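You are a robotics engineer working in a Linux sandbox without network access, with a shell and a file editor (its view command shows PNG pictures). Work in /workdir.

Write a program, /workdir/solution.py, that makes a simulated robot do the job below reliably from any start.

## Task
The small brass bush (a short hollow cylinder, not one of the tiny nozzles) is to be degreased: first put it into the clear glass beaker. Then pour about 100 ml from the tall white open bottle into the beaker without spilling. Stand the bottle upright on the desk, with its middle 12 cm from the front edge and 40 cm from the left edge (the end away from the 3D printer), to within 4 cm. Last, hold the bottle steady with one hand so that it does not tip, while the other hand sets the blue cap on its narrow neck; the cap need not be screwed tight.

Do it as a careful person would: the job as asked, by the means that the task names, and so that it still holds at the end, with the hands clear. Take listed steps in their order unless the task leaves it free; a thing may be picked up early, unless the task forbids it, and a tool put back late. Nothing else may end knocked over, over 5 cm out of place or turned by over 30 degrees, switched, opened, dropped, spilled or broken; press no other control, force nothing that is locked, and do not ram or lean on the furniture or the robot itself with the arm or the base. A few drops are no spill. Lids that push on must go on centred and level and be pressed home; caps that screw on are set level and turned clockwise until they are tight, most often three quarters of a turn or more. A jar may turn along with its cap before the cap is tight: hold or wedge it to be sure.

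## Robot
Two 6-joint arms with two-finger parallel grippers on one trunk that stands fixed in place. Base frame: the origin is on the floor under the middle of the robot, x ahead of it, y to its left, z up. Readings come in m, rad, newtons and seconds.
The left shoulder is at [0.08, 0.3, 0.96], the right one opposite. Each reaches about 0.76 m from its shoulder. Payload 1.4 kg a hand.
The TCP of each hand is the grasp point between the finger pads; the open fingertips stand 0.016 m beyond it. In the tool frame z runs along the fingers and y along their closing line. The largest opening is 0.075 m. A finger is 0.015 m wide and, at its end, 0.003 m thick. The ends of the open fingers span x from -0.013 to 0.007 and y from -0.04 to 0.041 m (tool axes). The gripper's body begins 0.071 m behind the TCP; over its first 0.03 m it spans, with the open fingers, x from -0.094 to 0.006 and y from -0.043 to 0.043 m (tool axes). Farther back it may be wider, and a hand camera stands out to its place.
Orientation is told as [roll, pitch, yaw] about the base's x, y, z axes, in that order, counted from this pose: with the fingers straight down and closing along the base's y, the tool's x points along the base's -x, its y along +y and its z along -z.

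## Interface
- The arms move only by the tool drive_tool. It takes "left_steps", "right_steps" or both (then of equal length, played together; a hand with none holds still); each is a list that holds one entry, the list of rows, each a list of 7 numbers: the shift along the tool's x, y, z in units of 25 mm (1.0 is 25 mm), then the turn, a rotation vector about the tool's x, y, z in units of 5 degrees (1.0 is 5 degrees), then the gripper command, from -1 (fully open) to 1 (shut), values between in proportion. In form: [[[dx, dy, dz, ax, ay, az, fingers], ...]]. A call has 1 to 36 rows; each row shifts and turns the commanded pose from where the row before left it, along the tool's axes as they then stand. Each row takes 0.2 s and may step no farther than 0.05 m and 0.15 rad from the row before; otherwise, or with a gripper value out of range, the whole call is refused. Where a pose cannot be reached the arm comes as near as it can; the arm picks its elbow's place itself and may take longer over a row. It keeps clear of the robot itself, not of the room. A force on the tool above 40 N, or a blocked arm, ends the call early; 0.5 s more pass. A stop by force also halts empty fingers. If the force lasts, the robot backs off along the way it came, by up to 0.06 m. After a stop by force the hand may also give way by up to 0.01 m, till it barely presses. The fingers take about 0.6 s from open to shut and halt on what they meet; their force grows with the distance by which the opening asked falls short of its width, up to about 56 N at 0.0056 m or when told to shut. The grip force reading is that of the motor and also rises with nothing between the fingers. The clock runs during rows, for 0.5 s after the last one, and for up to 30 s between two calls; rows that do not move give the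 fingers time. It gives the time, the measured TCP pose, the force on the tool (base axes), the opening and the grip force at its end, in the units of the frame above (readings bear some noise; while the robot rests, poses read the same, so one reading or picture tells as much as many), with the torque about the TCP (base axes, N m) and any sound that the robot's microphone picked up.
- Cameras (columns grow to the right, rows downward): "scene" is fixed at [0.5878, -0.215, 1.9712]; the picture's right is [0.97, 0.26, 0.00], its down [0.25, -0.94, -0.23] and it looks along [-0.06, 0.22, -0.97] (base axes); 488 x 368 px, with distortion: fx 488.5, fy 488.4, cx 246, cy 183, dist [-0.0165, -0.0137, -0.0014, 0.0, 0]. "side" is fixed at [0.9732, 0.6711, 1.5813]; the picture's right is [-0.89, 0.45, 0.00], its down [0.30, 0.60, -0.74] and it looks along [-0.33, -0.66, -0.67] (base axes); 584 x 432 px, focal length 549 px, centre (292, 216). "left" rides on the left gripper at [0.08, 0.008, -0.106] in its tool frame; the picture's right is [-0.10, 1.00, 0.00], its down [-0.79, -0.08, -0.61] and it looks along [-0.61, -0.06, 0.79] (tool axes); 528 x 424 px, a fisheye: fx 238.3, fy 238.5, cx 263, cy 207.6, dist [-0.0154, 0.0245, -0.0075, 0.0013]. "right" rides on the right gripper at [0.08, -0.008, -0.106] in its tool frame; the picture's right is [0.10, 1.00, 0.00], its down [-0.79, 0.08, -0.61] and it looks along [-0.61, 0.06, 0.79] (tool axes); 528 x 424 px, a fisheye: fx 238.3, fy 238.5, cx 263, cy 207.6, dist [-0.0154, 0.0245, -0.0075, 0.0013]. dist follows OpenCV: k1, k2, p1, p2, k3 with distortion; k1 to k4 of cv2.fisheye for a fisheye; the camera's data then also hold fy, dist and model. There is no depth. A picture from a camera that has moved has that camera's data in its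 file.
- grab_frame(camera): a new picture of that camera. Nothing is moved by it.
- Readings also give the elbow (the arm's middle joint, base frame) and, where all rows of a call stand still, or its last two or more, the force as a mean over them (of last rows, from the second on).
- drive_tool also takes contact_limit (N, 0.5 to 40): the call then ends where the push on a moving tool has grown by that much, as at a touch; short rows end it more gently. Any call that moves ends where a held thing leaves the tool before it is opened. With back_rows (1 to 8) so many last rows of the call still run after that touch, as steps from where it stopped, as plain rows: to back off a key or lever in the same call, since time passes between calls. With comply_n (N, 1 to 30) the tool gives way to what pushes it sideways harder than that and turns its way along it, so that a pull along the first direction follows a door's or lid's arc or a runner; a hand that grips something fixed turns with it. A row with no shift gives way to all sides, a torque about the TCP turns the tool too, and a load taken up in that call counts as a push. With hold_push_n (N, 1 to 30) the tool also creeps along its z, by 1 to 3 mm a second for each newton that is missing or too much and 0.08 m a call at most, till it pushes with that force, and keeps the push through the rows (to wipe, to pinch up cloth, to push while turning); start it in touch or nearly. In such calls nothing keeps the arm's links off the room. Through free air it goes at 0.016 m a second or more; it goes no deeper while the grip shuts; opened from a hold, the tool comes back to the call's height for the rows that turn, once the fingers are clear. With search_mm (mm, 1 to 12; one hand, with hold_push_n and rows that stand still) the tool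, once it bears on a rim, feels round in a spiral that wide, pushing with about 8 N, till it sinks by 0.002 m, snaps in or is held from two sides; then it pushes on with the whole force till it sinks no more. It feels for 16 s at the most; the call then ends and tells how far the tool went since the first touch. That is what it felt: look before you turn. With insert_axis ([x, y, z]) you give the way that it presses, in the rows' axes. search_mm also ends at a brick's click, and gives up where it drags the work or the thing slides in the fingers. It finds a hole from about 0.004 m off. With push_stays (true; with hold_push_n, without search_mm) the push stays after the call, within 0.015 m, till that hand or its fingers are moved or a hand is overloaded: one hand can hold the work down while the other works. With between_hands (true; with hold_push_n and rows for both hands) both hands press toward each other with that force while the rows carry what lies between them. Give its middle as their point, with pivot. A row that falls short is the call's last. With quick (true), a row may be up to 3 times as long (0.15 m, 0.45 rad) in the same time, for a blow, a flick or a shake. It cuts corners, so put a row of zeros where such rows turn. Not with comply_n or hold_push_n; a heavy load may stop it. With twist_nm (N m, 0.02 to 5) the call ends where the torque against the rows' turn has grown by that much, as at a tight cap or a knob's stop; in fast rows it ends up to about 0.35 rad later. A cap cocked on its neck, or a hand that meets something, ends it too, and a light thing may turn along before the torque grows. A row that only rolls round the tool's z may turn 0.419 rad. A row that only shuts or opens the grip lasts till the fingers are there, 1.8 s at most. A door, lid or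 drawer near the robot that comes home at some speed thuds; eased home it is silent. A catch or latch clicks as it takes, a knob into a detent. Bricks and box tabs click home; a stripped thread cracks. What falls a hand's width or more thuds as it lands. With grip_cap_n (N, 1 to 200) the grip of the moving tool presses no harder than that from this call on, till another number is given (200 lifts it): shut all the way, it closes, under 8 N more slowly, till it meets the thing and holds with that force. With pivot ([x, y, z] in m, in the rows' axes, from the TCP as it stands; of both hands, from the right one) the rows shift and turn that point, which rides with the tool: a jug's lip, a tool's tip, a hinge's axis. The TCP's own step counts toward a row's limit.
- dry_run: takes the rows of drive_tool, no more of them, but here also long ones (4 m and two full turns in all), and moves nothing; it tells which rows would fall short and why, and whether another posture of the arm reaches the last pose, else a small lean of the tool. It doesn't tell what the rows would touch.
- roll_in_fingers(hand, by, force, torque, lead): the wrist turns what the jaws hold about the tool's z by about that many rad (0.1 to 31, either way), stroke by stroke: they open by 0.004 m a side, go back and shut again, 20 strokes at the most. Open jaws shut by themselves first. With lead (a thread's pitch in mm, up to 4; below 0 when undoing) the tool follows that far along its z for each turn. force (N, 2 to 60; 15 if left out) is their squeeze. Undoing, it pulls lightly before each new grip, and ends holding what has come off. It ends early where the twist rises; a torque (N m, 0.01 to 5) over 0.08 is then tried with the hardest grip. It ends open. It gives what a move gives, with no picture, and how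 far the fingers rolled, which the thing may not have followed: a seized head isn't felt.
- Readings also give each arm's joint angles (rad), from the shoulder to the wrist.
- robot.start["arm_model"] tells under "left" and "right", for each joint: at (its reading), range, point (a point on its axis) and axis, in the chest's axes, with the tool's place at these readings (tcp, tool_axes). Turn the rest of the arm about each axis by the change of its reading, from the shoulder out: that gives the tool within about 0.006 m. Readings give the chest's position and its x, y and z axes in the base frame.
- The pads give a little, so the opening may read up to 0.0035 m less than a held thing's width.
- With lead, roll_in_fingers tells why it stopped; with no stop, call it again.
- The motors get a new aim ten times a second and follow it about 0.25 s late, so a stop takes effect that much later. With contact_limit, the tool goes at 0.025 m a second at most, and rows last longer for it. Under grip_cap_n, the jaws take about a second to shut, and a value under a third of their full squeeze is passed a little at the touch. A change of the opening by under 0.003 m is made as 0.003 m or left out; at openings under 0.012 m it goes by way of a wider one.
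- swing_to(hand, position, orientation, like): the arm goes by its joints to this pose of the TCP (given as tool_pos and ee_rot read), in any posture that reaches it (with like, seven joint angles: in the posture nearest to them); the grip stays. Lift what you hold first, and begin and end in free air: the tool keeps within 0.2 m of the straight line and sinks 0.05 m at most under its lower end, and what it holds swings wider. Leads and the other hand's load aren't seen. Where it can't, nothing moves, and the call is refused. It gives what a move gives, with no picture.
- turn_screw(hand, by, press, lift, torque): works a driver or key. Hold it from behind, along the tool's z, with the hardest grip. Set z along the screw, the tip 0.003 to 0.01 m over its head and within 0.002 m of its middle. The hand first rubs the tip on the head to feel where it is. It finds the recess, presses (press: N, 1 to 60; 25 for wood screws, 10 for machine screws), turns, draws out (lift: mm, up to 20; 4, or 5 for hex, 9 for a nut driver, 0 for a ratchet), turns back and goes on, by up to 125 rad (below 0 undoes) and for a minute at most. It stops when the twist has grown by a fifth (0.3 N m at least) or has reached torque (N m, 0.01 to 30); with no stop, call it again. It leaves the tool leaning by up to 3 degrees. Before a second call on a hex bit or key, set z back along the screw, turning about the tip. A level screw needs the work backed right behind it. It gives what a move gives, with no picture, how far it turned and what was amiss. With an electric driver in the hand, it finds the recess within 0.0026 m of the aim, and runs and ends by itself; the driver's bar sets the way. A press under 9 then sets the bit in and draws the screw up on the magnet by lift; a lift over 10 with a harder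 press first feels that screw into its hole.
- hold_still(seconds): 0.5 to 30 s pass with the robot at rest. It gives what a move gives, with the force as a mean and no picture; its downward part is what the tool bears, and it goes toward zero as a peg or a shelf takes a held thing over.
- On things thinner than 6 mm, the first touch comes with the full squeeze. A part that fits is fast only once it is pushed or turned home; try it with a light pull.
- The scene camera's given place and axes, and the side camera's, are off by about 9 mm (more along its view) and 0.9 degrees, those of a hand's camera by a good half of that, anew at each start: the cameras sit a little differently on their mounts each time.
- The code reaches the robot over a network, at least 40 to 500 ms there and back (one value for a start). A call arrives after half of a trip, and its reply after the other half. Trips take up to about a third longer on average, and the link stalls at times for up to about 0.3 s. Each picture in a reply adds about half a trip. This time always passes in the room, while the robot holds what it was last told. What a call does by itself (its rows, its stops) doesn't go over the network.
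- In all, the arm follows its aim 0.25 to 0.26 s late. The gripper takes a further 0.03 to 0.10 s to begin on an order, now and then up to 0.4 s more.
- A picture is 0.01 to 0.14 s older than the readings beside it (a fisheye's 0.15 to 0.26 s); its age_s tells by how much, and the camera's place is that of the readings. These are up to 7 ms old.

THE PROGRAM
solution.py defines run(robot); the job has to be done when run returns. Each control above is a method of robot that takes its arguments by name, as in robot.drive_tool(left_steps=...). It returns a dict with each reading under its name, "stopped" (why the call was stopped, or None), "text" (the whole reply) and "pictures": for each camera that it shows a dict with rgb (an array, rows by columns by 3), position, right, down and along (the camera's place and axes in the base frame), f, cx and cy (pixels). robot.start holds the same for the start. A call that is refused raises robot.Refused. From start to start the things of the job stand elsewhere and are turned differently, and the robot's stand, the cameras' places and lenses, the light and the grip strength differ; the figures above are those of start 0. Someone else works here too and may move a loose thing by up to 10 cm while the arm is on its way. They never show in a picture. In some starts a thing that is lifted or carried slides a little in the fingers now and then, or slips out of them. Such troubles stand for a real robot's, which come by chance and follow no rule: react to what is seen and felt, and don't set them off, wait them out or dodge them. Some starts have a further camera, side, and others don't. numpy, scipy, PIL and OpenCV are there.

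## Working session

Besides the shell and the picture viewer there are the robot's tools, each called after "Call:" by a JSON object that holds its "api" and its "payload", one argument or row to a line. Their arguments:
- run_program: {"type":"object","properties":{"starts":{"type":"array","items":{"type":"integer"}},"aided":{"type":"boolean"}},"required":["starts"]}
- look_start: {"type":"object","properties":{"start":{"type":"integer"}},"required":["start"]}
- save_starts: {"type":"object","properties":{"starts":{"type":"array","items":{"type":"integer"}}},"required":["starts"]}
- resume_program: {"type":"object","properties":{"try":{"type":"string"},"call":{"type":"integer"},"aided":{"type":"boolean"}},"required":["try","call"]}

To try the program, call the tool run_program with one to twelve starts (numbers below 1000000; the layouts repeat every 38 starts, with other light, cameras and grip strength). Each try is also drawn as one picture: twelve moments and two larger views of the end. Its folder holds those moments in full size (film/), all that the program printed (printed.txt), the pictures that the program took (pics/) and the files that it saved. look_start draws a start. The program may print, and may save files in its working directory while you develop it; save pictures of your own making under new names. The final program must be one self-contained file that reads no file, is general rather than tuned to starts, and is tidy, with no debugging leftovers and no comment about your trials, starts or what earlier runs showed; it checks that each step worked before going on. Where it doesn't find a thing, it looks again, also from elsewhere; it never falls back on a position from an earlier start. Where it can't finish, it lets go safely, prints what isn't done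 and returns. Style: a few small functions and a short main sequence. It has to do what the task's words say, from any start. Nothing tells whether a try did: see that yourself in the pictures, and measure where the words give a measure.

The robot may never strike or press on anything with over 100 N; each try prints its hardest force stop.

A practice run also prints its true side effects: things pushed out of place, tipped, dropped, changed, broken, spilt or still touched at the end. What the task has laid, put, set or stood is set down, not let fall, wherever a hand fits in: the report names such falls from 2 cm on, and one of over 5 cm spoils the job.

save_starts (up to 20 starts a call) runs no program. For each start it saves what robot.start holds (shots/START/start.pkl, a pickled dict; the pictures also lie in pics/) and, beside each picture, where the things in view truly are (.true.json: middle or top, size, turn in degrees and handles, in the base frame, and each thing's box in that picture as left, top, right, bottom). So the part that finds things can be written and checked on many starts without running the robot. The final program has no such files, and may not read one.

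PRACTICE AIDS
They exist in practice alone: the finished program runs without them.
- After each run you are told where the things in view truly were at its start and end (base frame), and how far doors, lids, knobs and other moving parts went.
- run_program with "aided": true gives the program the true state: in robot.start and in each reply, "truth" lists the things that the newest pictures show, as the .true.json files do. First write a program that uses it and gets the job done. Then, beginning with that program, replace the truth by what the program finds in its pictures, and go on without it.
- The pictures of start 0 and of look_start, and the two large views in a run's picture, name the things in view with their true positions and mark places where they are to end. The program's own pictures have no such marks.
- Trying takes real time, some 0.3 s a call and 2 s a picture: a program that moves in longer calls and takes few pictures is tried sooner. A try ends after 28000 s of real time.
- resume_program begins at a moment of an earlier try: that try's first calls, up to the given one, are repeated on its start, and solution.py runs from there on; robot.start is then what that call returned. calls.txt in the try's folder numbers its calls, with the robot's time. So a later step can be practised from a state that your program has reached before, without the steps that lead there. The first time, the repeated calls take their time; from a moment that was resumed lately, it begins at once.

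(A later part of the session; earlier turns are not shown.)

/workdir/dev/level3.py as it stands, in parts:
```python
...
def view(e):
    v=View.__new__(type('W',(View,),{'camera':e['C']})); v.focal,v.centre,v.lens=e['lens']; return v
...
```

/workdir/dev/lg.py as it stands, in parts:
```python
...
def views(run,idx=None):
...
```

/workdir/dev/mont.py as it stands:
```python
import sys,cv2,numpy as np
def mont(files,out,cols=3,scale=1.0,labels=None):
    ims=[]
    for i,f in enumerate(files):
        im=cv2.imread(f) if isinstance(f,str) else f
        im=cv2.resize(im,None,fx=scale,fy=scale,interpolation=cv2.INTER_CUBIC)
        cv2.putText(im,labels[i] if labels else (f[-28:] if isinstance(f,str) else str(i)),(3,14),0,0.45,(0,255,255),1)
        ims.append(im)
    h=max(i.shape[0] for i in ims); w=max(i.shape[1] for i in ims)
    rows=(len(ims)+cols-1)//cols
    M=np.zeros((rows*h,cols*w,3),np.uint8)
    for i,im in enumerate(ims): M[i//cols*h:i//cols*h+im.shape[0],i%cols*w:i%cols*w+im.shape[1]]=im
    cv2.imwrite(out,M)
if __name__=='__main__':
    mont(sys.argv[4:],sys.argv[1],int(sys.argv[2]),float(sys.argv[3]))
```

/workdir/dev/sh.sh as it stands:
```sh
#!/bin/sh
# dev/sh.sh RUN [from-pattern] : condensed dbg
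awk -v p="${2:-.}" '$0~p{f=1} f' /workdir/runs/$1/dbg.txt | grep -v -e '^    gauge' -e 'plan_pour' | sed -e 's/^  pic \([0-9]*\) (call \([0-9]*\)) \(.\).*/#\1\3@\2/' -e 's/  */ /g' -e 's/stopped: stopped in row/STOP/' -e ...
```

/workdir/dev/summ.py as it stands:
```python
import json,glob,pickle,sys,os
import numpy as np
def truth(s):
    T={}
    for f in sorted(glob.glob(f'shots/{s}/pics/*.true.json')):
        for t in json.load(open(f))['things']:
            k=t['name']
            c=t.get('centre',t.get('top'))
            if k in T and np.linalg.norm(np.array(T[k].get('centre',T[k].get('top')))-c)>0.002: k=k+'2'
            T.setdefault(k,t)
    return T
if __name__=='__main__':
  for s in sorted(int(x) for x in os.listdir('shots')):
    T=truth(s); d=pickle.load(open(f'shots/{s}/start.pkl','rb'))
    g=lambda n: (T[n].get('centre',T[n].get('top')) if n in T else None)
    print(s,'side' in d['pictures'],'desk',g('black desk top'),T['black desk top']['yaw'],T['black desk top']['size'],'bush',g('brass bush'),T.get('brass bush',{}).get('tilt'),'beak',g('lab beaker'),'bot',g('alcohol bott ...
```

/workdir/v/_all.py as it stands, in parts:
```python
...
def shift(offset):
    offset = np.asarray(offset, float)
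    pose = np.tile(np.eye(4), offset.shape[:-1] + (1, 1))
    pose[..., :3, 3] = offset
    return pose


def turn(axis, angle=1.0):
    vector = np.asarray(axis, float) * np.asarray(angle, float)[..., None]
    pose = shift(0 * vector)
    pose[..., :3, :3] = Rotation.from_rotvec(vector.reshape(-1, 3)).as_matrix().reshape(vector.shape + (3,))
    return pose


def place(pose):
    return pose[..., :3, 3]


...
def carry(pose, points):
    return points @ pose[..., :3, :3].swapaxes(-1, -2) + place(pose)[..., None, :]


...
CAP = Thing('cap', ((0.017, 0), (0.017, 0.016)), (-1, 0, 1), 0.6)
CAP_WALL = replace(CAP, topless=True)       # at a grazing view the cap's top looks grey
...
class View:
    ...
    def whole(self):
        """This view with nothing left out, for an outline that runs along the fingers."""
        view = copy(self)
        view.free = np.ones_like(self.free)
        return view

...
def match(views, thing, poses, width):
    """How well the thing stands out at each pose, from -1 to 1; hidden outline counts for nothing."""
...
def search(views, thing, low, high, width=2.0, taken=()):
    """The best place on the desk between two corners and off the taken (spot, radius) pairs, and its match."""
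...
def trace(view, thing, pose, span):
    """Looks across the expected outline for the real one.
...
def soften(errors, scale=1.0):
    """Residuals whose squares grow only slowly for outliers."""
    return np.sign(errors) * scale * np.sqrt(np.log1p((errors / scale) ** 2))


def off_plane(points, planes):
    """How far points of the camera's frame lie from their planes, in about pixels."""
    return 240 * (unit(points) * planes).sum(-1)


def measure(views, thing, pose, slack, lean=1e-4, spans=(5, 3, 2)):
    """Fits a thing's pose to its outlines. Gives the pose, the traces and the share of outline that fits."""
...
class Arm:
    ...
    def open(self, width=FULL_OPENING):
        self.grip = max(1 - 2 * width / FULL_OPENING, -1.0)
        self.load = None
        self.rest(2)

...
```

```bash
cd /workdir; cat dev/off.py | head -30; cat > dev/t70.py <<'E'
from lg import *
import glob,os
from multiprocessing import Pool
def measure2(views, thing, pose, slack, lean, spans, axes):
    middle = shift(Z * thing.height / 2)
    lenses = [inv(view.camera) for view in views]
    prior = np.r_[np.broadcast_to(slack, 3), lean, lean, 0.25]
    def moved(change):
        return shift(axes@change[:3]) @ pose @ middle @ turn([*change[3:5], 0]) @ inv(middle)
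    def misses(change):
        return np.concatenate([off_plane(carry(lens @ moved(change), points), planes) for lens, (points, planes, _) in zip(lenses, traces)]) + change[5]
    change = np.zeros(6)
    for span in spans:
        traces = [trace(view, thing, moved(change), span) for view in views]
        shares = np.concatenate([share for _, _, share in traces])
        change = least_squares(lambda c: np.r_[soften(misses(c), span / 4) * 10 * np.sqrt(shares), c / prior], change, x_scale=prior, method='lm').x
    return moved(change), traces, shares[abs(misses(change)) < 1].sum() / len(views)
mid=lambda h: 1e3*place(h@shift(Z*.008))
def one(run):
    out=[];seen=set()
    try: vs=views(run)
    except Exception as e: return []
    for v in vs:
        hold=v.state['hold'][v.arm.name=='right']
        if hold is None or not .029<v.opening<.035 or 'cap' in v.state['spots']: continue
        key=hold.tobytes()
        if key in seen: continue
        seen.add(key)
        P=v.arm.pose
        if place(P)[2]<.88: continue
        e=P@hold
        a=max((measure([v.whole()],s,e,.004,.2,(12,8,5,3,2)) for s in (CAP_WALL,CAP)),key=lambda f:f[2])
        e2=P@shift(-Y*mid(hold)[1]/1e3)@hold
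        b=max((measure2([v.whole()],s,e2,(.004,.0006,.004),.2,(8,5,3,2),P[:3,:3]) for s in (CAP_WALL,CAP)),key=lambda f:f[2])
        out.append('%s %3d n%d prev %s old %s %.2f new %s %.2f'%(run,v.i,len(seen),mid(hold).round(1),mid(inv(P)@a[0]).round(1),a[2],mid(inv(P)@b[0]).round(1),b[2]))
        if len(out)>=3: break
    return out
if __name__=='__main__':
    runs=sorted(os.path.basename(r) for r in glob.glob('runs/0*') if r[5:8]>='029' and os.path.exists(r+'/log.pkl'))
    with Pool(os.cpu_count()) as p:
        for o in p.map(one,runs):
            for l in o: print(l)
E
nproc; time python3 dev/t70.py 2>&1 | head -100
```

```text
# offline helpers: load program parts and logs
import sys,pickle,glob,os,time
os.chdir('/workdir'); sys.path.insert(0,'dev')
_src=''.join(open(f).read() for f in sorted(glob.glob('dev/src/*.py')))
open('v/_all.py','w').write(_src); exec(compile(_src,'v/_all.py','exec'))
DBG=lambda *a,**k:None
from mont import mont
from summ import truth
np.set_printoptions(formatter={'float':lambda x:'%5.1f'%x},linewidth=220)
NAMES={BUSH:'brass bush',BEAKER:'lab beaker',BOTTLE:'alcohol bottle',CAP:'alcohol bottle cap'}
def tfoot(s,th): return np.r_[truth(s%38)[NAMES[th]]['centre'][:2],.75]
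def gam(im,g=0.7): return (255*(np.clip(im,0,255)/255.)**g).astype(np.uint8)[...,::-1].copy()
class FakeArm:
    def __init__(s,name,st):
        s.name=name; s.base=np.array([.06,.3 if name=='left' else -.3,.96]); s.errors=np.zeros(18); s.tips=[]
        T=shift(st[name+'_tool_pos'])@turn(Rotation.from_euler('xyz',st[name+'_ee_rot']).as_rotvec())@turn(Y,np.pi)
        s.mount=inv(T)@camera_pose(st['pictures'][name])
def loadviews(run):
    log=pickle.load(open(glob.glob(f'runs/{run}/log.pkl')[0],'rb')); st=log[0][2]
    arms={h:FakeArm(h,st) for h in('left','right')}; V=[]; last=st
    for n,k,r in log:
        if n=='grab_frame': h=k['camera']; V.append(View(arms[h],r['pictures'][h],last[h+'_grip_width']))
        elif 'left_tool_pos' in r: last=r
    return list(arms.values()),V
def draw(v,items=(),mask=True,z=2):
    im=cv2.resize(gam(v.rgb),None,fx=z,fy=z,interpolation=cv2.INTER_CUBIC)
    if mask:
        c,_=cv2.findContours(np.uint8(v.free>.5),cv2.RETR_LIST,cv2.CHAIN_APPROX_SIMPLE); cv2.polylines(im,[x*z for x in c],True,(255,0,255))
    for th,pose in items:
        for u in silhouette(v,th,pose,8)[1]: cv2.circle(im,np.round((u+.5)*z-.5).astype(int).tolist(),0,(0,0,255))
2
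033_start680190  61 n1 prev [  3.1   1.0   8.9] old [  4.4   0.3   6.6] 0.59 new [  4.6   0.2   6.2] 0.58
033_start680190  62 n2 prev [  4.4   0.3   6.6] old [  4.5   0.3   6.3] 0.65 new [  4.5   0.3   6.3] 0.67
033_start757006  59 n1 prev [  1.5   3.3  10.6] old [  2.8  -0.2  11.0] 0.75 new [  2.9  -0.1  11.3] 0.75
033_start757006  60 n2 prev [  2.8  -0.2  11.0] old [  2.6  -0.0  10.5] 0.67 new [  2.7  -0.0  10.6] 0.68
033_start757006  74 n3 prev [  2.5  -0.1  11.1] old [  3.0  -0.0  10.9] 0.74 new [  2.6   0.0  10.5] 0.68
033_start926603  52 n1 prev [  4.6  -0.1   8.8] old [  8.0   0.1  10.7] 0.69 new [  8.1   0.1  10.6] 0.69
033_start926603  53 n2 prev [  8.0   0.1  10.7] old [  8.7  -0.3   9.0] 0.76 new [  8.5  -0.2   9.3] 0.76
035_start232  59 n1 prev [  4.0   0.7   9.2] old [  5.8   0.9   7.3] 0.76 new [  5.4   0.7   8.1] 0.73
035_start232  60 n2 prev [  5.8   0.9   7.3] old [  5.9   0.8   6.8] 0.76 new [  5.7   0.7   7.4] 0.76
035_start237  60 n1 prev [  3.3   1.7   8.0] old [  6.8  -1.2  11.1] 0.69 new [  7.2  -1.0  10.0] 0.68
035_start237  61 n2 prev [  6.8  -1.2  11.1] old [  6.7  -1.2  11.3] 0.66 new [  7.5  -1.0  10.7] 0.67
035_start237  73 n3 prev [  6.4  -0.9  10.5] old [  6.5  -0.9  10.6] 0.63 new [  6.9  -0.7   9.9] 0.58
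035_start246  59 n1 prev [  3.2  -1.4   8.9] old [  3.6   0.1   8.9] 0.63 new [  3.6   0.0   9.0] 0.65
035_start246  60 n2 prev [  3.6   0.1   8.9] old [  4.1   0.0   9.2] 0.68 new [  3.6   0.1   9.1] 0.66
035_start252  58 n1 prev [  1.8   1.2  10.3] old [  2.7  -0.9  10.8] 0.74 new [  2.6  -0.8  11.0] 0.74
035_start252  59 n2 prev [  2.7  -0.9  10.8] old [  2.8  -1.0  10.9] 0.72 new [  2.7  -0.8  11.2] 0.71
035_start253  60 n1 prev [  3.0  -0.9   9.7] old [  5.8  -6.9   6.1] 0.48 new [  4.9  -0.1   5.8] 0.68
035_start253  61 n2 prev [  5.8  -6.9   6.1] old [  6.7  -6.7   5.1] 0.52 new [  5.2  -0.1   5.4] 0.71
035_start253  75 n3 prev [  6.6 -14.0   4.8] old [  7.5 -14.1   5.7] 0.43 new [  5.9  -0.2   4.7] 0.60
035_start263  61 n1 prev [  2.8  -0.5   8.8] old [  4.3   0.9   8.6] 0.53 new [  4.8   0.6   7.6] 0.54
035_start263  62 n2 prev [  4.3   0.9   8.6] old [  4.3   0.8   9.2] 0.51 new [  5.0   0.4   7.8] 0.52
real	0m43.579s
user	1m15.140s
sys	0m7.779s
```

```bash
cd /workdir; sh dev/sh.sh 035_start237 2>/dev/null | grep -n "plan_cap\|plan_steady\|corner\|SETBACK\|cap_shows" ; sh dev/sh.sh 035_start237 2>/dev/null | tail -n 30;  python3 dev/lg.py 035_start237 calls 420 470 | cut -c1-150 | head -40; ls runs/035_start237/film; grep -n "" runs/035_start237/calls.txt | sed -n '430,436p' | cut -c1-150
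```

```text
95: plan_steady inf False
96: plan_cap 0.03 left tilt 48.0
97: plan_steady 0.87 (array([71, 85]), np.float64(0.104))
98: plan_cap 0.14 left tilt 53.0
99: plan_steady inf False
100: plan_cap 0.02 left tilt 42.0
111: corner [0.446 0.298 0.75] [0.448 0.3 0.75]
121: plan_steady 0.99 (array([72, 85]), np.float64(0.104))
122: plan_steady 0.99 (array([72, 85]), np.float64(0.104))
267:SETBACK the cap does not sink over the neck
268: plan_steady 0.66 (array([72, 85]), np.float64(0.104))
269: plan_steady 0.66 (array([72, 85]), np.float64(0.104))
426:#146l@665  cap_shows 0.61
 gap [-0.3 0.8 -0.4]
 true cap est-true [-0.1 1.4 2.2] tilt 4 cap-neck [0 2 -1.5] 0
#139l@645  neck [0.4 0.2 0] 0.5 cap off [0.2 0.3 -1] elbow 60.0
 hold [-1.6 -0.1 1.4] [-0.1 -1.9 0.3] 0.72
 gap [1.3 -1.4 -0.3]
 true cap est-true [0.2 0.9 2.3] tilt 4 cap-neck [0 2 -1.5] 0
#140l@648  neck [0.1 -0.3 -0.1] 0.51 cap off [0.5 0.2 -0.9] elbow 59.0
 hold [-1.7 0 1.5] [-0.1 -2.5 0.2] 0.74
 gap [1.8 -1.6 -0.1]
 true cap est-true [0 0.9 2] tilt 4 cap-neck [-1 1 -2.5] 0
#141l@651  neck [-0 -0 0.2] 0.51 cap off [0.3 -0.7 -2.3] elbow 59.0
 hold [-1.5 0.2 1.3] [0 -1.1 0] 0.68
 gap [1.4 -2.1 -1.6]
 true cap est-true [-0.3 1.5 2.5] tilt 3 cap-neck [0 0 -8.5] 0
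#142l@654  neck [-0.2 0.7 0.3] 0.5 cap off [0.3 -1.7 -8] elbow 59.0
 hold [-0.7 -0 0.7] [-0.2 -0.7 0.4] 0.72
 gap [0.8 -2.4 -7.8]
 true cap est-true [-0.4 1.5 2.4] tilt 3 cap-neck [0 0 -8.5] 0
#143l@656  neck [0 0.1 -0] 0.5 cap off [0.4 -1.7 -8.1] elbow 59.0
 hold [-2.1 -0.5 1.8] [0 -3 -0] 0.68
 gap [1.4 -4.1 -7.2]
 true cap est-true [-0.2 0.8 1.5] tilt 0 cap-neck [0 1 -9.5] 0
#144l@659  neck [0.1 -0 -0.2] 0.5 cap off [0.2 -1.5 -9.8] elbow 59.0
 hold [-1 0.1 -0] [-0.1 -0.7 0.1] 0.68
 gap [0.6 -1.9 -8.9]
 true cap est-true [-0.2 0.8 1.5] tilt 0 cap-neck [0 1 -9.5] 0
#145l@661  neck [-0 -0.1 0.1] 0.48 cap off [0.1 -1.5 -9.8] elbow 59.0
 hold [-0.7 0.1 0.2] [-0.2 1.2 0.3] 0.7
 gap [0.5 -1.9 -9.3]
#146l@665  cap_shows 0.61
421 l t608.0 n2 d [ -5.1   0.7  -2.3] p [567.1 -82.8 938.0] q [-32  59  41  34  21  21] f [ 4 -3  1] w32.2 
422 l t608.8 n1 d [  1.7   0.4   1.0] p [567.1 -82.3 937.2] q [-32  58  42  33  20  21] f [10 -6  2] w32.2 
423 l t609.6 n1 d [  7.1  -1.1   5.3] p [567.0 -81.5 934.6] q [-32  59  41  34  20  21] f [-7  4  1] w32.2 
424 l t610.5 n1 d [ -3.0  -0.5   0.1] p [567.1 -83.5 937.2] q [-32  59  41  34  21  21] f [-4  2  0] w32.2 
425 l t611.3 n1 d [ -0.0   0.0   0.0] p [567.0 -83.4 937.2] q [-32  59  41  34  21  21] f [-3  1  0] w32.2 
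427 l t614.8 n13 d [  1.3  -0.9  -0.0] p [566.3 -83.3 930.0] q [-33  58  44  31  21  21] f [ 5 -3  2] w32.2 
428 l t615.6 n1 d [ -0.0   0.0  -0.0] p [566.3 -83.3 929.9] q [-33  58  44  31  21  21] f [ 4 -3  1] w32.2 
430 l t617.0 n2 d [  2.6  -0.7   1.4] p [567.0 -83.6 929.8] q [-33  58  45  30  21  21] f [ 7 -4  2] w32.2 
431 l t617.8 n1 d [  0.0   0.0  -0.0] p [567.0 -83.7 929.6] q [-33  58  45  30  21  21] f [ 6 -4  1] w32.2 
433 l t619.0 n1 d [  3.0  -1.3   0.7] p [566.7 -84.1 929.5] q [-33  58  45  30  20  21] f [10 -5  3] w32.2 
434 l t619.8 n1 d [ -0.0   0.0  -0.0] p [566.4 -84.6 929.5] q [-33  58  45  30  20  21] f [ 4 -3  2] w32.2 
436 l t621.0 n2 d [  1.1  -1.3  -0.2] p [566.0 -85.1 929.2] q [-33  58  45  30  20  21] f [-2  1 -1] w32.2 
437 l t621.8 n1 d [  0.0   0.0   0.0] p [566.0 -85.1 929.3] q [-33  58  45  30  20  21] f [2 0 0] w32.2 
439 l t624.1 n6 d [  0.6  -1.2   0.4] p [563.3 -82.9 930.1] q [-33  58  43  33  20  21] f [-4  2  0] w32.2 
440 l t624.9 n1 d [  0.0   0.0  -0.0] p [563.3 -82.9 930.1] q [-33  58  43  33  20  21] f [-3  3 -1] w32.2 
442 l t627.1 n6 d [ -2.6   0.5   4.7] p [565.9 -85.8 930.0] q [-33  59  42  33  20  21] f [-9  6 -2] w32.2 
443 l t627.9 n1 d [  0.0   0.0  -0.0] p [565.9 -85.9 930.2] q [-33  59  42  33  20  21] f [-6  5 -2] w32.2 
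445 l t629.3 n2 d [ -1.0  -0.6   2.7] p [568.5 -88.1 929.5] q [-33  60  41  32  20  21] f [-12   8  -2] w32.2 
446 l t630.2 n1 d [  0.0   0.0  -0.0] p [568.5 -88.2 929.9] q [-33  60  41  32  20  21] f [-6  4  0] w32.2 
448 l t632.7 n5 d [  0.2  -2.1   0.9] p [567.8 -89.6 929.8] q [-33  60  40  33  20  21] f [-3  1  1] w32.2 
449 l t633.5 n1 d [  0.0   0.0   0.0] p [567.8 -89.6 929.8] q [-33  60  40  33  20  21] f [-3  3  1] w32.2 
451 l t635.6 n5 d [  0.2  -0.7   1.1] p [567.1 -91.1 929.4] q [-33  61  40  33  20  20] f [-8  5 -1] w32.2 
452 l t636.4 n1 d [ -0.0   0.0   0.0] p [567.0 -91.2 929.5] q [-33  60  40  33  20  20] f [-5  4  0] w32.2 
454 l t637.6 n1 d [ -0.0   0.0   0.0] p [566.9 -91.3 929.5] q [-33  61  40  33  20  20] f [-5  3  0] w32.2 
456 l t640.2 n8 d [-17.0   8.5 -20.2] p [568.7 -87.1 940.0] q [-33  63  32  40  20  21] f [ 6 -4  0] w32.2 
457 l t641.0 n1 d [ -0.0   0.0   0.0] p [568.7 -87.0 940.0] q [-33  63  32  40  20  21] f [ 6 -4  1] w32.2 
459 l t642.3 n1 d [ -0.0   0.0   0.0] p [568.7 -87.0 940.0] q [-33  63  32  40  20  21] f [ 5 -4  0] w32.2 
461 l t644.2 n5 d [ -3.1   2.7  -1.4] p [567.9 -83.3 939.1] q [-32  60  39  35  21  21] f [-3  2 -2] w32.2 
462 l t645.1 n1 d [ -6.9  -1.7  -0.5] p [569.7 -87.4 943.7] q [-33  59  40  33  21  20] f [-7  4 -3] w32.2 
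463 l t646.0 n1 d [ 11.9   0.3   5.7] p [569.5 -85.5 943.3] q [-32  59  40  34  21  21] f [-1 -1 -1] w32.2 
464 l t646.7 n1 d [ -1.3  -0.2  -0.9] p [569.4 -86.1 945.2] q [-32  59  39  34  21  21] f [-3  2  0] w32.2 
465 l t647.5 n1 d [  0.0   0.0   0.0] p [569.5 -86.2 945.2] q [-32  59  39  34  21  21] f [-3  2  0] w32.2 
467 l t648.8 n2 d [  3.1  -3.1   0.6] p [566.9 -84.6 933.8] q [-33  58  43  31  21  21] f [ 3 -2 -1] w32.2 
468 l t650.1 n1 d [ -3.0  -0.4  -0.7] p [567.9 -86.0 936.4] q [-33  58  43  31  20  20] f [ 1  0 -1] w32.2 
469 l t650.9 n1 d [  0.0  -0.0   0.0] p [567.9 -86.0 936.5] q [-33  58  43  31  20  20] f [ 0  1 -2] w32.2 
00_0s.png
01_35s.png
02_68s.png
03_104s.png
04_148s.png
05_212s.png
06_266s.png
07_369s.png
08_511s.png
09_667s.png
10_743s.png
11_863s.png
430:430 617.0 s drive_tool
431:431 617.8 s drive_tool
432:432 617.9 s grab_frame
433:433 619.0 s drive_tool
434:434 619.8 s drive_tool
435:435 619.9 s grab_frame
436:436 621.0 s drive_tool
```

View /workdir/runs/035_start237/film.png

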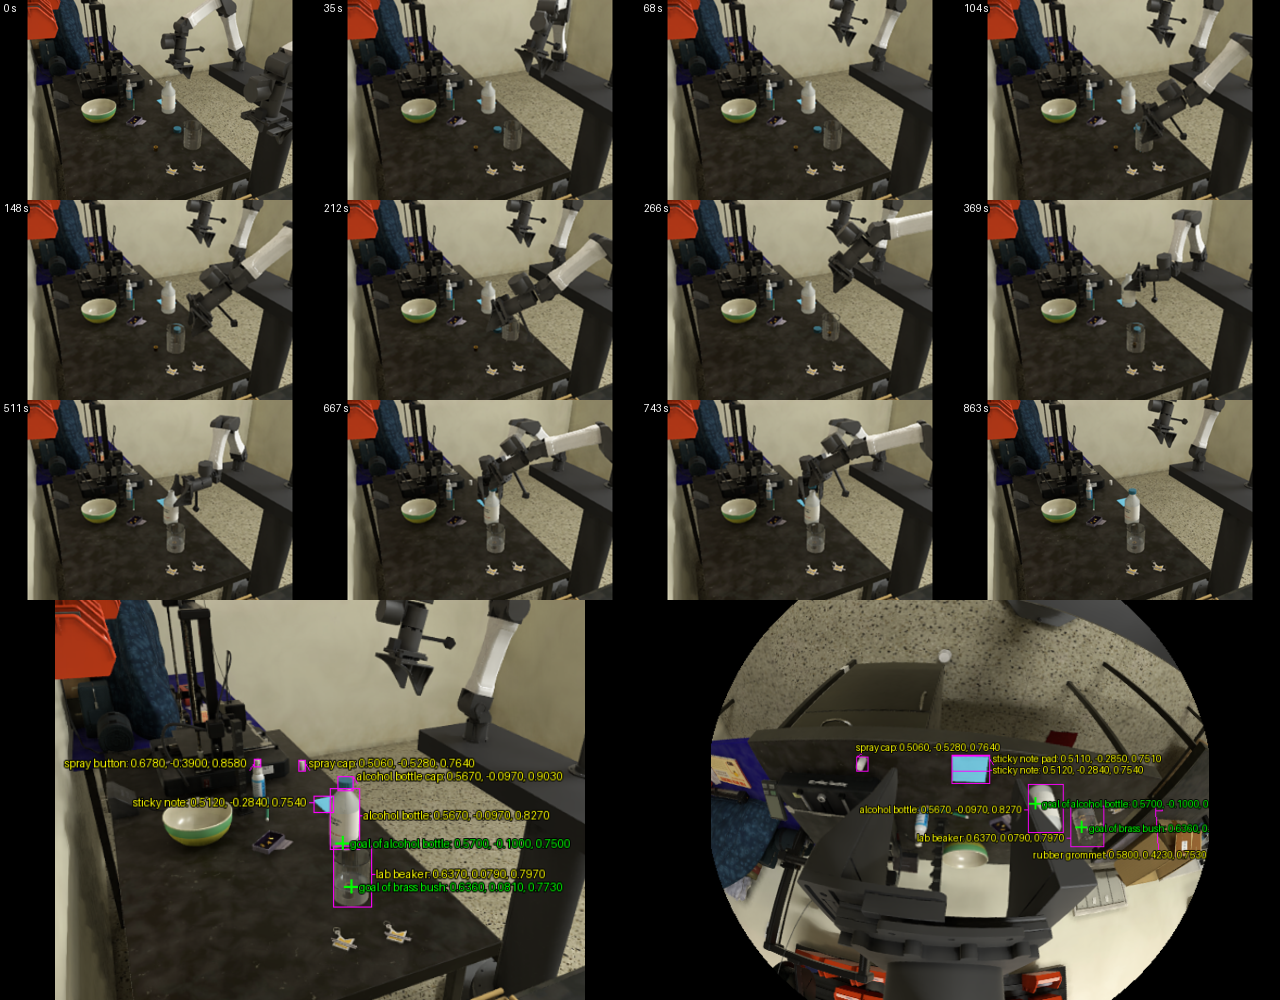

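```bash
cd /workdir; python3 - <<'E'
import glob,re
for f in sorted(glob.glob('runs/0*/dbg.txt')):
    if f[5:8]<'023': continue
    out='';
    for l in open(f):
        if 'forward' in l: out+=' |'
        m=re.match(r'\s+gap \[\s*(\S+)\s+(\S+)\s+(\S+)\s*\]',l)
        if m: out+=' %d'%round(-float(m[3]))
        if 'SETBACK' in l and out: out+=' SB'
    print(f[5:-8],out[:170])
E
```

```text
023_start152  | 1 1 4 4 7 9 9
023_start153  | -1 4 3 5 9 9
023_start154  | 4 4 7 9 9
023_start155  | -2 0 4 4 7 10 10
023_start158  | 2 4 4 7 9 9
023_start159  | 1 6 7 9 9
023_start161  | SB | 3 3 1 1 2 2 2 7 7 8 10
023_start163  | 2 5 5 8 10 9
023_start165  | -3 2 6 6 7 9 9
023_start166  | -1 -1 -1 -1 1 4 4 5 7 10
023_start168  | -2 2 1 1 2 8 11 9
023_start178  | 1 4 5 6 10 10
024_start129 
024_start177 
024_start182 
024_start187 
024_start206 
024_start73 
025_start152 
025_start51 
025_start63 
025_start68 
026_start122 
026_start146 
026_start154 
026_start178 
027_start122 
027_start134 
028_start238  | 1 6 6 9 9
028_start243  | 2 4 4 7 8 9
028_start250  | 0 -1 -1 -1 -1 0 0 0 -1 0 | 0 0 0 0 0 0 0 0 0 3 | 0 0 0 0 0 0 0 8 8 8 8
028_start253  | 5 5 8 9 9
028_start258  | -2 0 5 5 7 9 9
028_start263  | 0 1 1 2 2 8 8 9 9
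030_start153 
031_start153 
033_start125425 
033_start680190  | 4 3 7 9 10
033_start757006  | 0 0 1 -1 -4 -4 -2 -2 1 -1 | 0 -1 0 0 0 0 0 -1 2 2 | 0 0 -1 1 1 5 6 9 9
033_start926603  | 3 6 6 10 9
034_start199 
034_start200 
034_start208 
034_start215 
034_start219 
034_start225 
035_start232  | 3 4 4 5 8 9
035_start237  | -2 -1 0 3 3 3 2 2 | -1 -1 -1 -1 -1 -1 -1 -1 0 0 | -2 -1 0 -2 -6 -6 -5 -5 -5 -4 SB | -2 -2 -1 0 0 -1 -1 0 0 0 | 0 0 0 0 0 -1 0 0 0 0 | -2 -3 0 0 0 0 2 8 7 9 9
035_start246  | -1 -1 2 4 4 9 9
035_start252  | 0 3 3 3 9 9
035_start253  | 0 0 0 0 0 0 0 -2 -1 -2 | -1 0 -1 -1 -1 -1 0 0 0 0 | 0 0 0 0 0 1 0 1 0 0 SB
035_start263  | 0 1 1 0 1 5 5 8 8
```

```bash
cd /workdir; cat > dev/seat.py <<'E'
import glob,re,sys,numpy as np
for run in sys.argv[1:]:
    print(run); F=None; T=None; row=[]
    num=lambda s:np.array([float(x) for x in s.split()])
    for l in open(f'runs/{run}/dbg.txt'):
        m=re.match(r'\s+forward \[(.*)\]',l)
        if m:
            if row: print('  ',' '.join(row))
            row=[]; F=num(m[1]); R=np.array([F,[-F[1],F[0],0],[0,0,1]])
        m=re.search(r'cap-neck \[(.*?)\]',l)
        if m and F is not None: T=R@num(m[1])
        m=re.search(r'cap off \[(.*?)\]',l)
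        if m and F is not None:
            E=R@num(m[1]); row.append('%.0f,%.0f,%.0f'%tuple(E)+('(%.0f,%.0f,%.0f)'%tuple(T) if T is not None else ''))
    print('  ',' '.join(row))
E
python3 dev/seat.py 028_start250 033_start757006 035_start237 035_start263 028_start263 023_start161 023_start166 2>&1 | cut -c1-330
```

```text
028_start250
   2,-4,28(1,-4,28) 2,-2,14(1,-2,14) 0,1,7(-1,2,8) -0,1,0(-2,1,-0) -1,-0,1(-3,-0,0) -1,0,1(-3,-0,0) -0,1,1(-2,2,0) 1,2,1(-0,2,0) 3,0,0(2,0,-0) 4,0,0(3,1,-0) 4,-0,0(3,0,-0) 8,-1,0(7,-0,-0) 8,-1,0(7,-0,-0)
   -2,-4,23(-3,-3,24) -7,1,16(-7,2,16) -8,-1,4(-8,1,4) -6,0,0(-7,2,-0) -6,0,0(-6,1,-0) -5,0,0(-5,1,-0) -4,1,0(-5,2,-0) -4,1,1(-4,1,-0) -4,1,0(-4,1,-0) -4,1,0(-4,1,-0) -1,1,0(-1,2,-0) 0,1,0(-1,2,-0) 0,-1,-3(0,0,-4)
   1,-1,4(0,0,4) -1,-2,13(-3,-1,14) -2,0,6(-4,1,6) -2,0,0(-4,1,-0) -2,0,-0(-3,2,-0) -3,-0,0(-4,0,-0) -3,-0,0(-4,0,-0) -3,0,0(-4,1,0) -2,2,0(-3,3,-0) -0,1,0(-2,2,-0) 3,-0,-8(1,0,-8) 3,-0,-8(1,0,-8) 3,-0,-8(1,0,-8) 3,-0,-8(1,0,-8)
033_start757006
   6,-7,29(6,-7,30) 1,-2,15(1,-2,16) 1,2,8(0,1,8) -1,-1,-1(-2,0,-2) -1,-0,-1(-1,0,-0) -0,1,0(-1,1,-0) 0,1,1(-1,1,2) 2,2,5(1,2,4) 3,0,4(3,-0,4) 4,0,2(3,-0,2) 4,-0,2(3,-0,2) 7,1,0(6,1,-0) 8,1,0(7,1,-0)
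   2,-6,27(1,-6,26) -6,-0,11(-7,-0,10) -7,-2,5(-8,-2,6) -6,0,0(-6,-0,0) -4,1,0(-5,1,0) -4,1,0(-5,1,0) -5,-1,0(-6,-0,0) -5,-0,-0(-6,-0,0) -5,1,0(-6,-0,0) -4,1,0(-5,1,0) -2,1,0(-3,1,0) 0,1,-2(-0,1,-2) 0,1,-2(-0,1,-2)
   3,-2,29(2,-3,30) -0,-3,11(-2,-3,12) -3,1,8(-5,1,10) -2,2,-0(-4,3,0) -1,3,-0(-4,3,0) -2,2,-1(-4,2,0) -4,-1,-1(-6,-1,0) -3,-0,-1(-4,-0,0) 0,-1,-6(-1,-1,-4) 1,-2,-6(-1,-1,-4) 1,-1,-10(0,-1,-10) 1,-1,-10(-1,-1,-10)
035_start237
   2,-6,19(1,-6,18) 2,-3,16(0,-1,16) 1,2,8(-1,3,8) 0,2,2(-1,3,2) 0,1,2(-1,2,0) 1,-1,0(-1,1,-2) 0,-1,-3(-1,-0,-4) 0,-1,-2(-1,-0,-4) 0,-1,-2(-1,-0,-4) 1,-1,-2(-1,1,-2) 1,-1,-2(-1,1,-2)
   -5,-1,21(-6,-1,20) -7,-0,11(-9,-0,10) -6,1,9(-8,1,8) -5,1,2(-7,2,0) -5,1,2(-6,2,0) -4,1,2(-6,2,0) -4,1,2(-6,2,0) -8,-0,2(-10,0,0) -5,1,2(-7,2,0) -1,2,2(-3,3,0) -1,1,2(-3,2,0) 0,-1,1(-2,1,-0) 1,-1,2(-1,-0,-0)
   -3,-1,10(-5,-0,10) -1,2,16(-4,3,16) -2,2,7(-4,3,6) -3,1,2(-5,1,0) -3,1,1(-5,2,-0) -2,0,1(-5,1,-0) -3,-2,3(-5,-1,2) -0,-1,7(-4,-0,6) -0,-1,6(-4,-0,6) 1,-0,5(-1,1,4) 1,0,4(-1,1,4) 3,0,5(1,0,4) 3,0,5(1,0,4)
   2,-4,22(1,-4,22) 3,-1,17(1,-0,18) -0,1,7(-2,1,8) -1,1,1(-3,2,0) 0,1,2(-3,2,2) 0,1,-0(-1,2,0) -0,1,0(-2,1,-0) 3,1,0(1,2,-0) 3,0,0(2,1,-0) 3,-0,0(2,-0,-0) 5,0,0(4,1,-0) 7,1,0(5,2,-0) 7,1,0(5,2,-0)
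   -7,-0,22(-8,0,22) -6,2,15(-9,3,16) -7,1,6(-8,2,6) -7,-0,-0(-8,0,-0) -5,-1,0(-7,0,-0) -4,-1,-0(-7,0,-0) -3,-0,-0(-5,1,-0) -3,-0,-0(-4,0,-0) -2,-0,0(-4,1,-0) -2,0,0(-4,1,-0) -1,0,0(-3,1,-0) 0,1,0(-2,2,-0) 0,1,0(-2,2,-0)
   -4,-0,20(-5,-1,22) -2,-1,18(-3,-1,20) -4,2,8(-6,2,8) -4,1,1(-6,2,2) -3,0,2(-4,1,2) -2,0,-1(-4,1,-0) -2,0,-1(-4,1,-0) -0,0,-1(-2,1,-2) 0,1,-1(-2,1,-2) 1,-0,-2(-1,-0,-2) 2,-1,-8(0,0,-8) 2,-0,-8(0,0,-8) 1,-1,-10(-1,0,-10) 1,-1,-10(-1,0,-10)
035_start263
   6,-2,27(5,-2,28) 1,1,14(-1,1,14) 1,-3,8(-2,-3,8) 0,-2,-1(-2,-2,-0) 1,-2,-1(-1,-2,-0) 1,-2,-0(-1,-2,-0) 1,-1,-1(-2,-2,0) 2,-1,-0(-2,-2,0) 1,2,-5(-2,1,-4) 1,2,-5(-2,1,-4) 3,1,-10(-1,1,-10) 3,1,-10(-1,1,-10)
028_start263
   5,3,25(3,1,28) 2,1,14(-2,1,16) -0,-1,8(-5,-2,12) 0,-1,-1(-5,-2,2) -0,-1,-2(-5,-2,0) 1,-1,-1(-4,-2,0) 1,-0,-2(-3,-1,-0) 2,0,-2(-3,-0,-0) 3,2,-9(-2,2,-6) 3,2,-9(-2,2,-6) 4,1,-10(-1,0,-8) 4,1,-10(-1,0,-8)
023_start161
   4,-6,23(3,-7,22) -1,-7,24(3,-7,22)
   3,-2,29(2,-3,28) 1,-0,14(-1,-1,14) 2,0,8(0,0,8) 1,2,-3(-1,1,-4) 1,1,-3(-1,1,-4) 1,-0,-1(-1,-1,-2) 1,-1,-1(0,-1,-2) 1,-1,-2(0,-1,-2) 1,-1,-2(0,-1,-2) 2,-1,-3(0,-1,-4) 3,-0,-7(2,-1,-8) 3,-0,-7(2,-1,-8) 2,0,-8(0,-1,-10) 2,0,-9(0,-1,-10)
023_start166
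   5,-2,25(4,-2,26) 0,-3,12(-1,-3,12) 1,0,8(-1,0,8) 2,2,1(1,2,0) 1,2,1(0,1,0) 2,2,1(1,2,0) 2,1,1(1,1,-0) 0,-1,-0(-1,-1,-2) 0,-1,-4(-1,-1,-4) -0,-1,-4(-1,-1,-4) -0,-1,-5(-1,-1,-6) 0,-1,-7(-1,-1,-8) 2,-1,-9(1,-2,-10)
```

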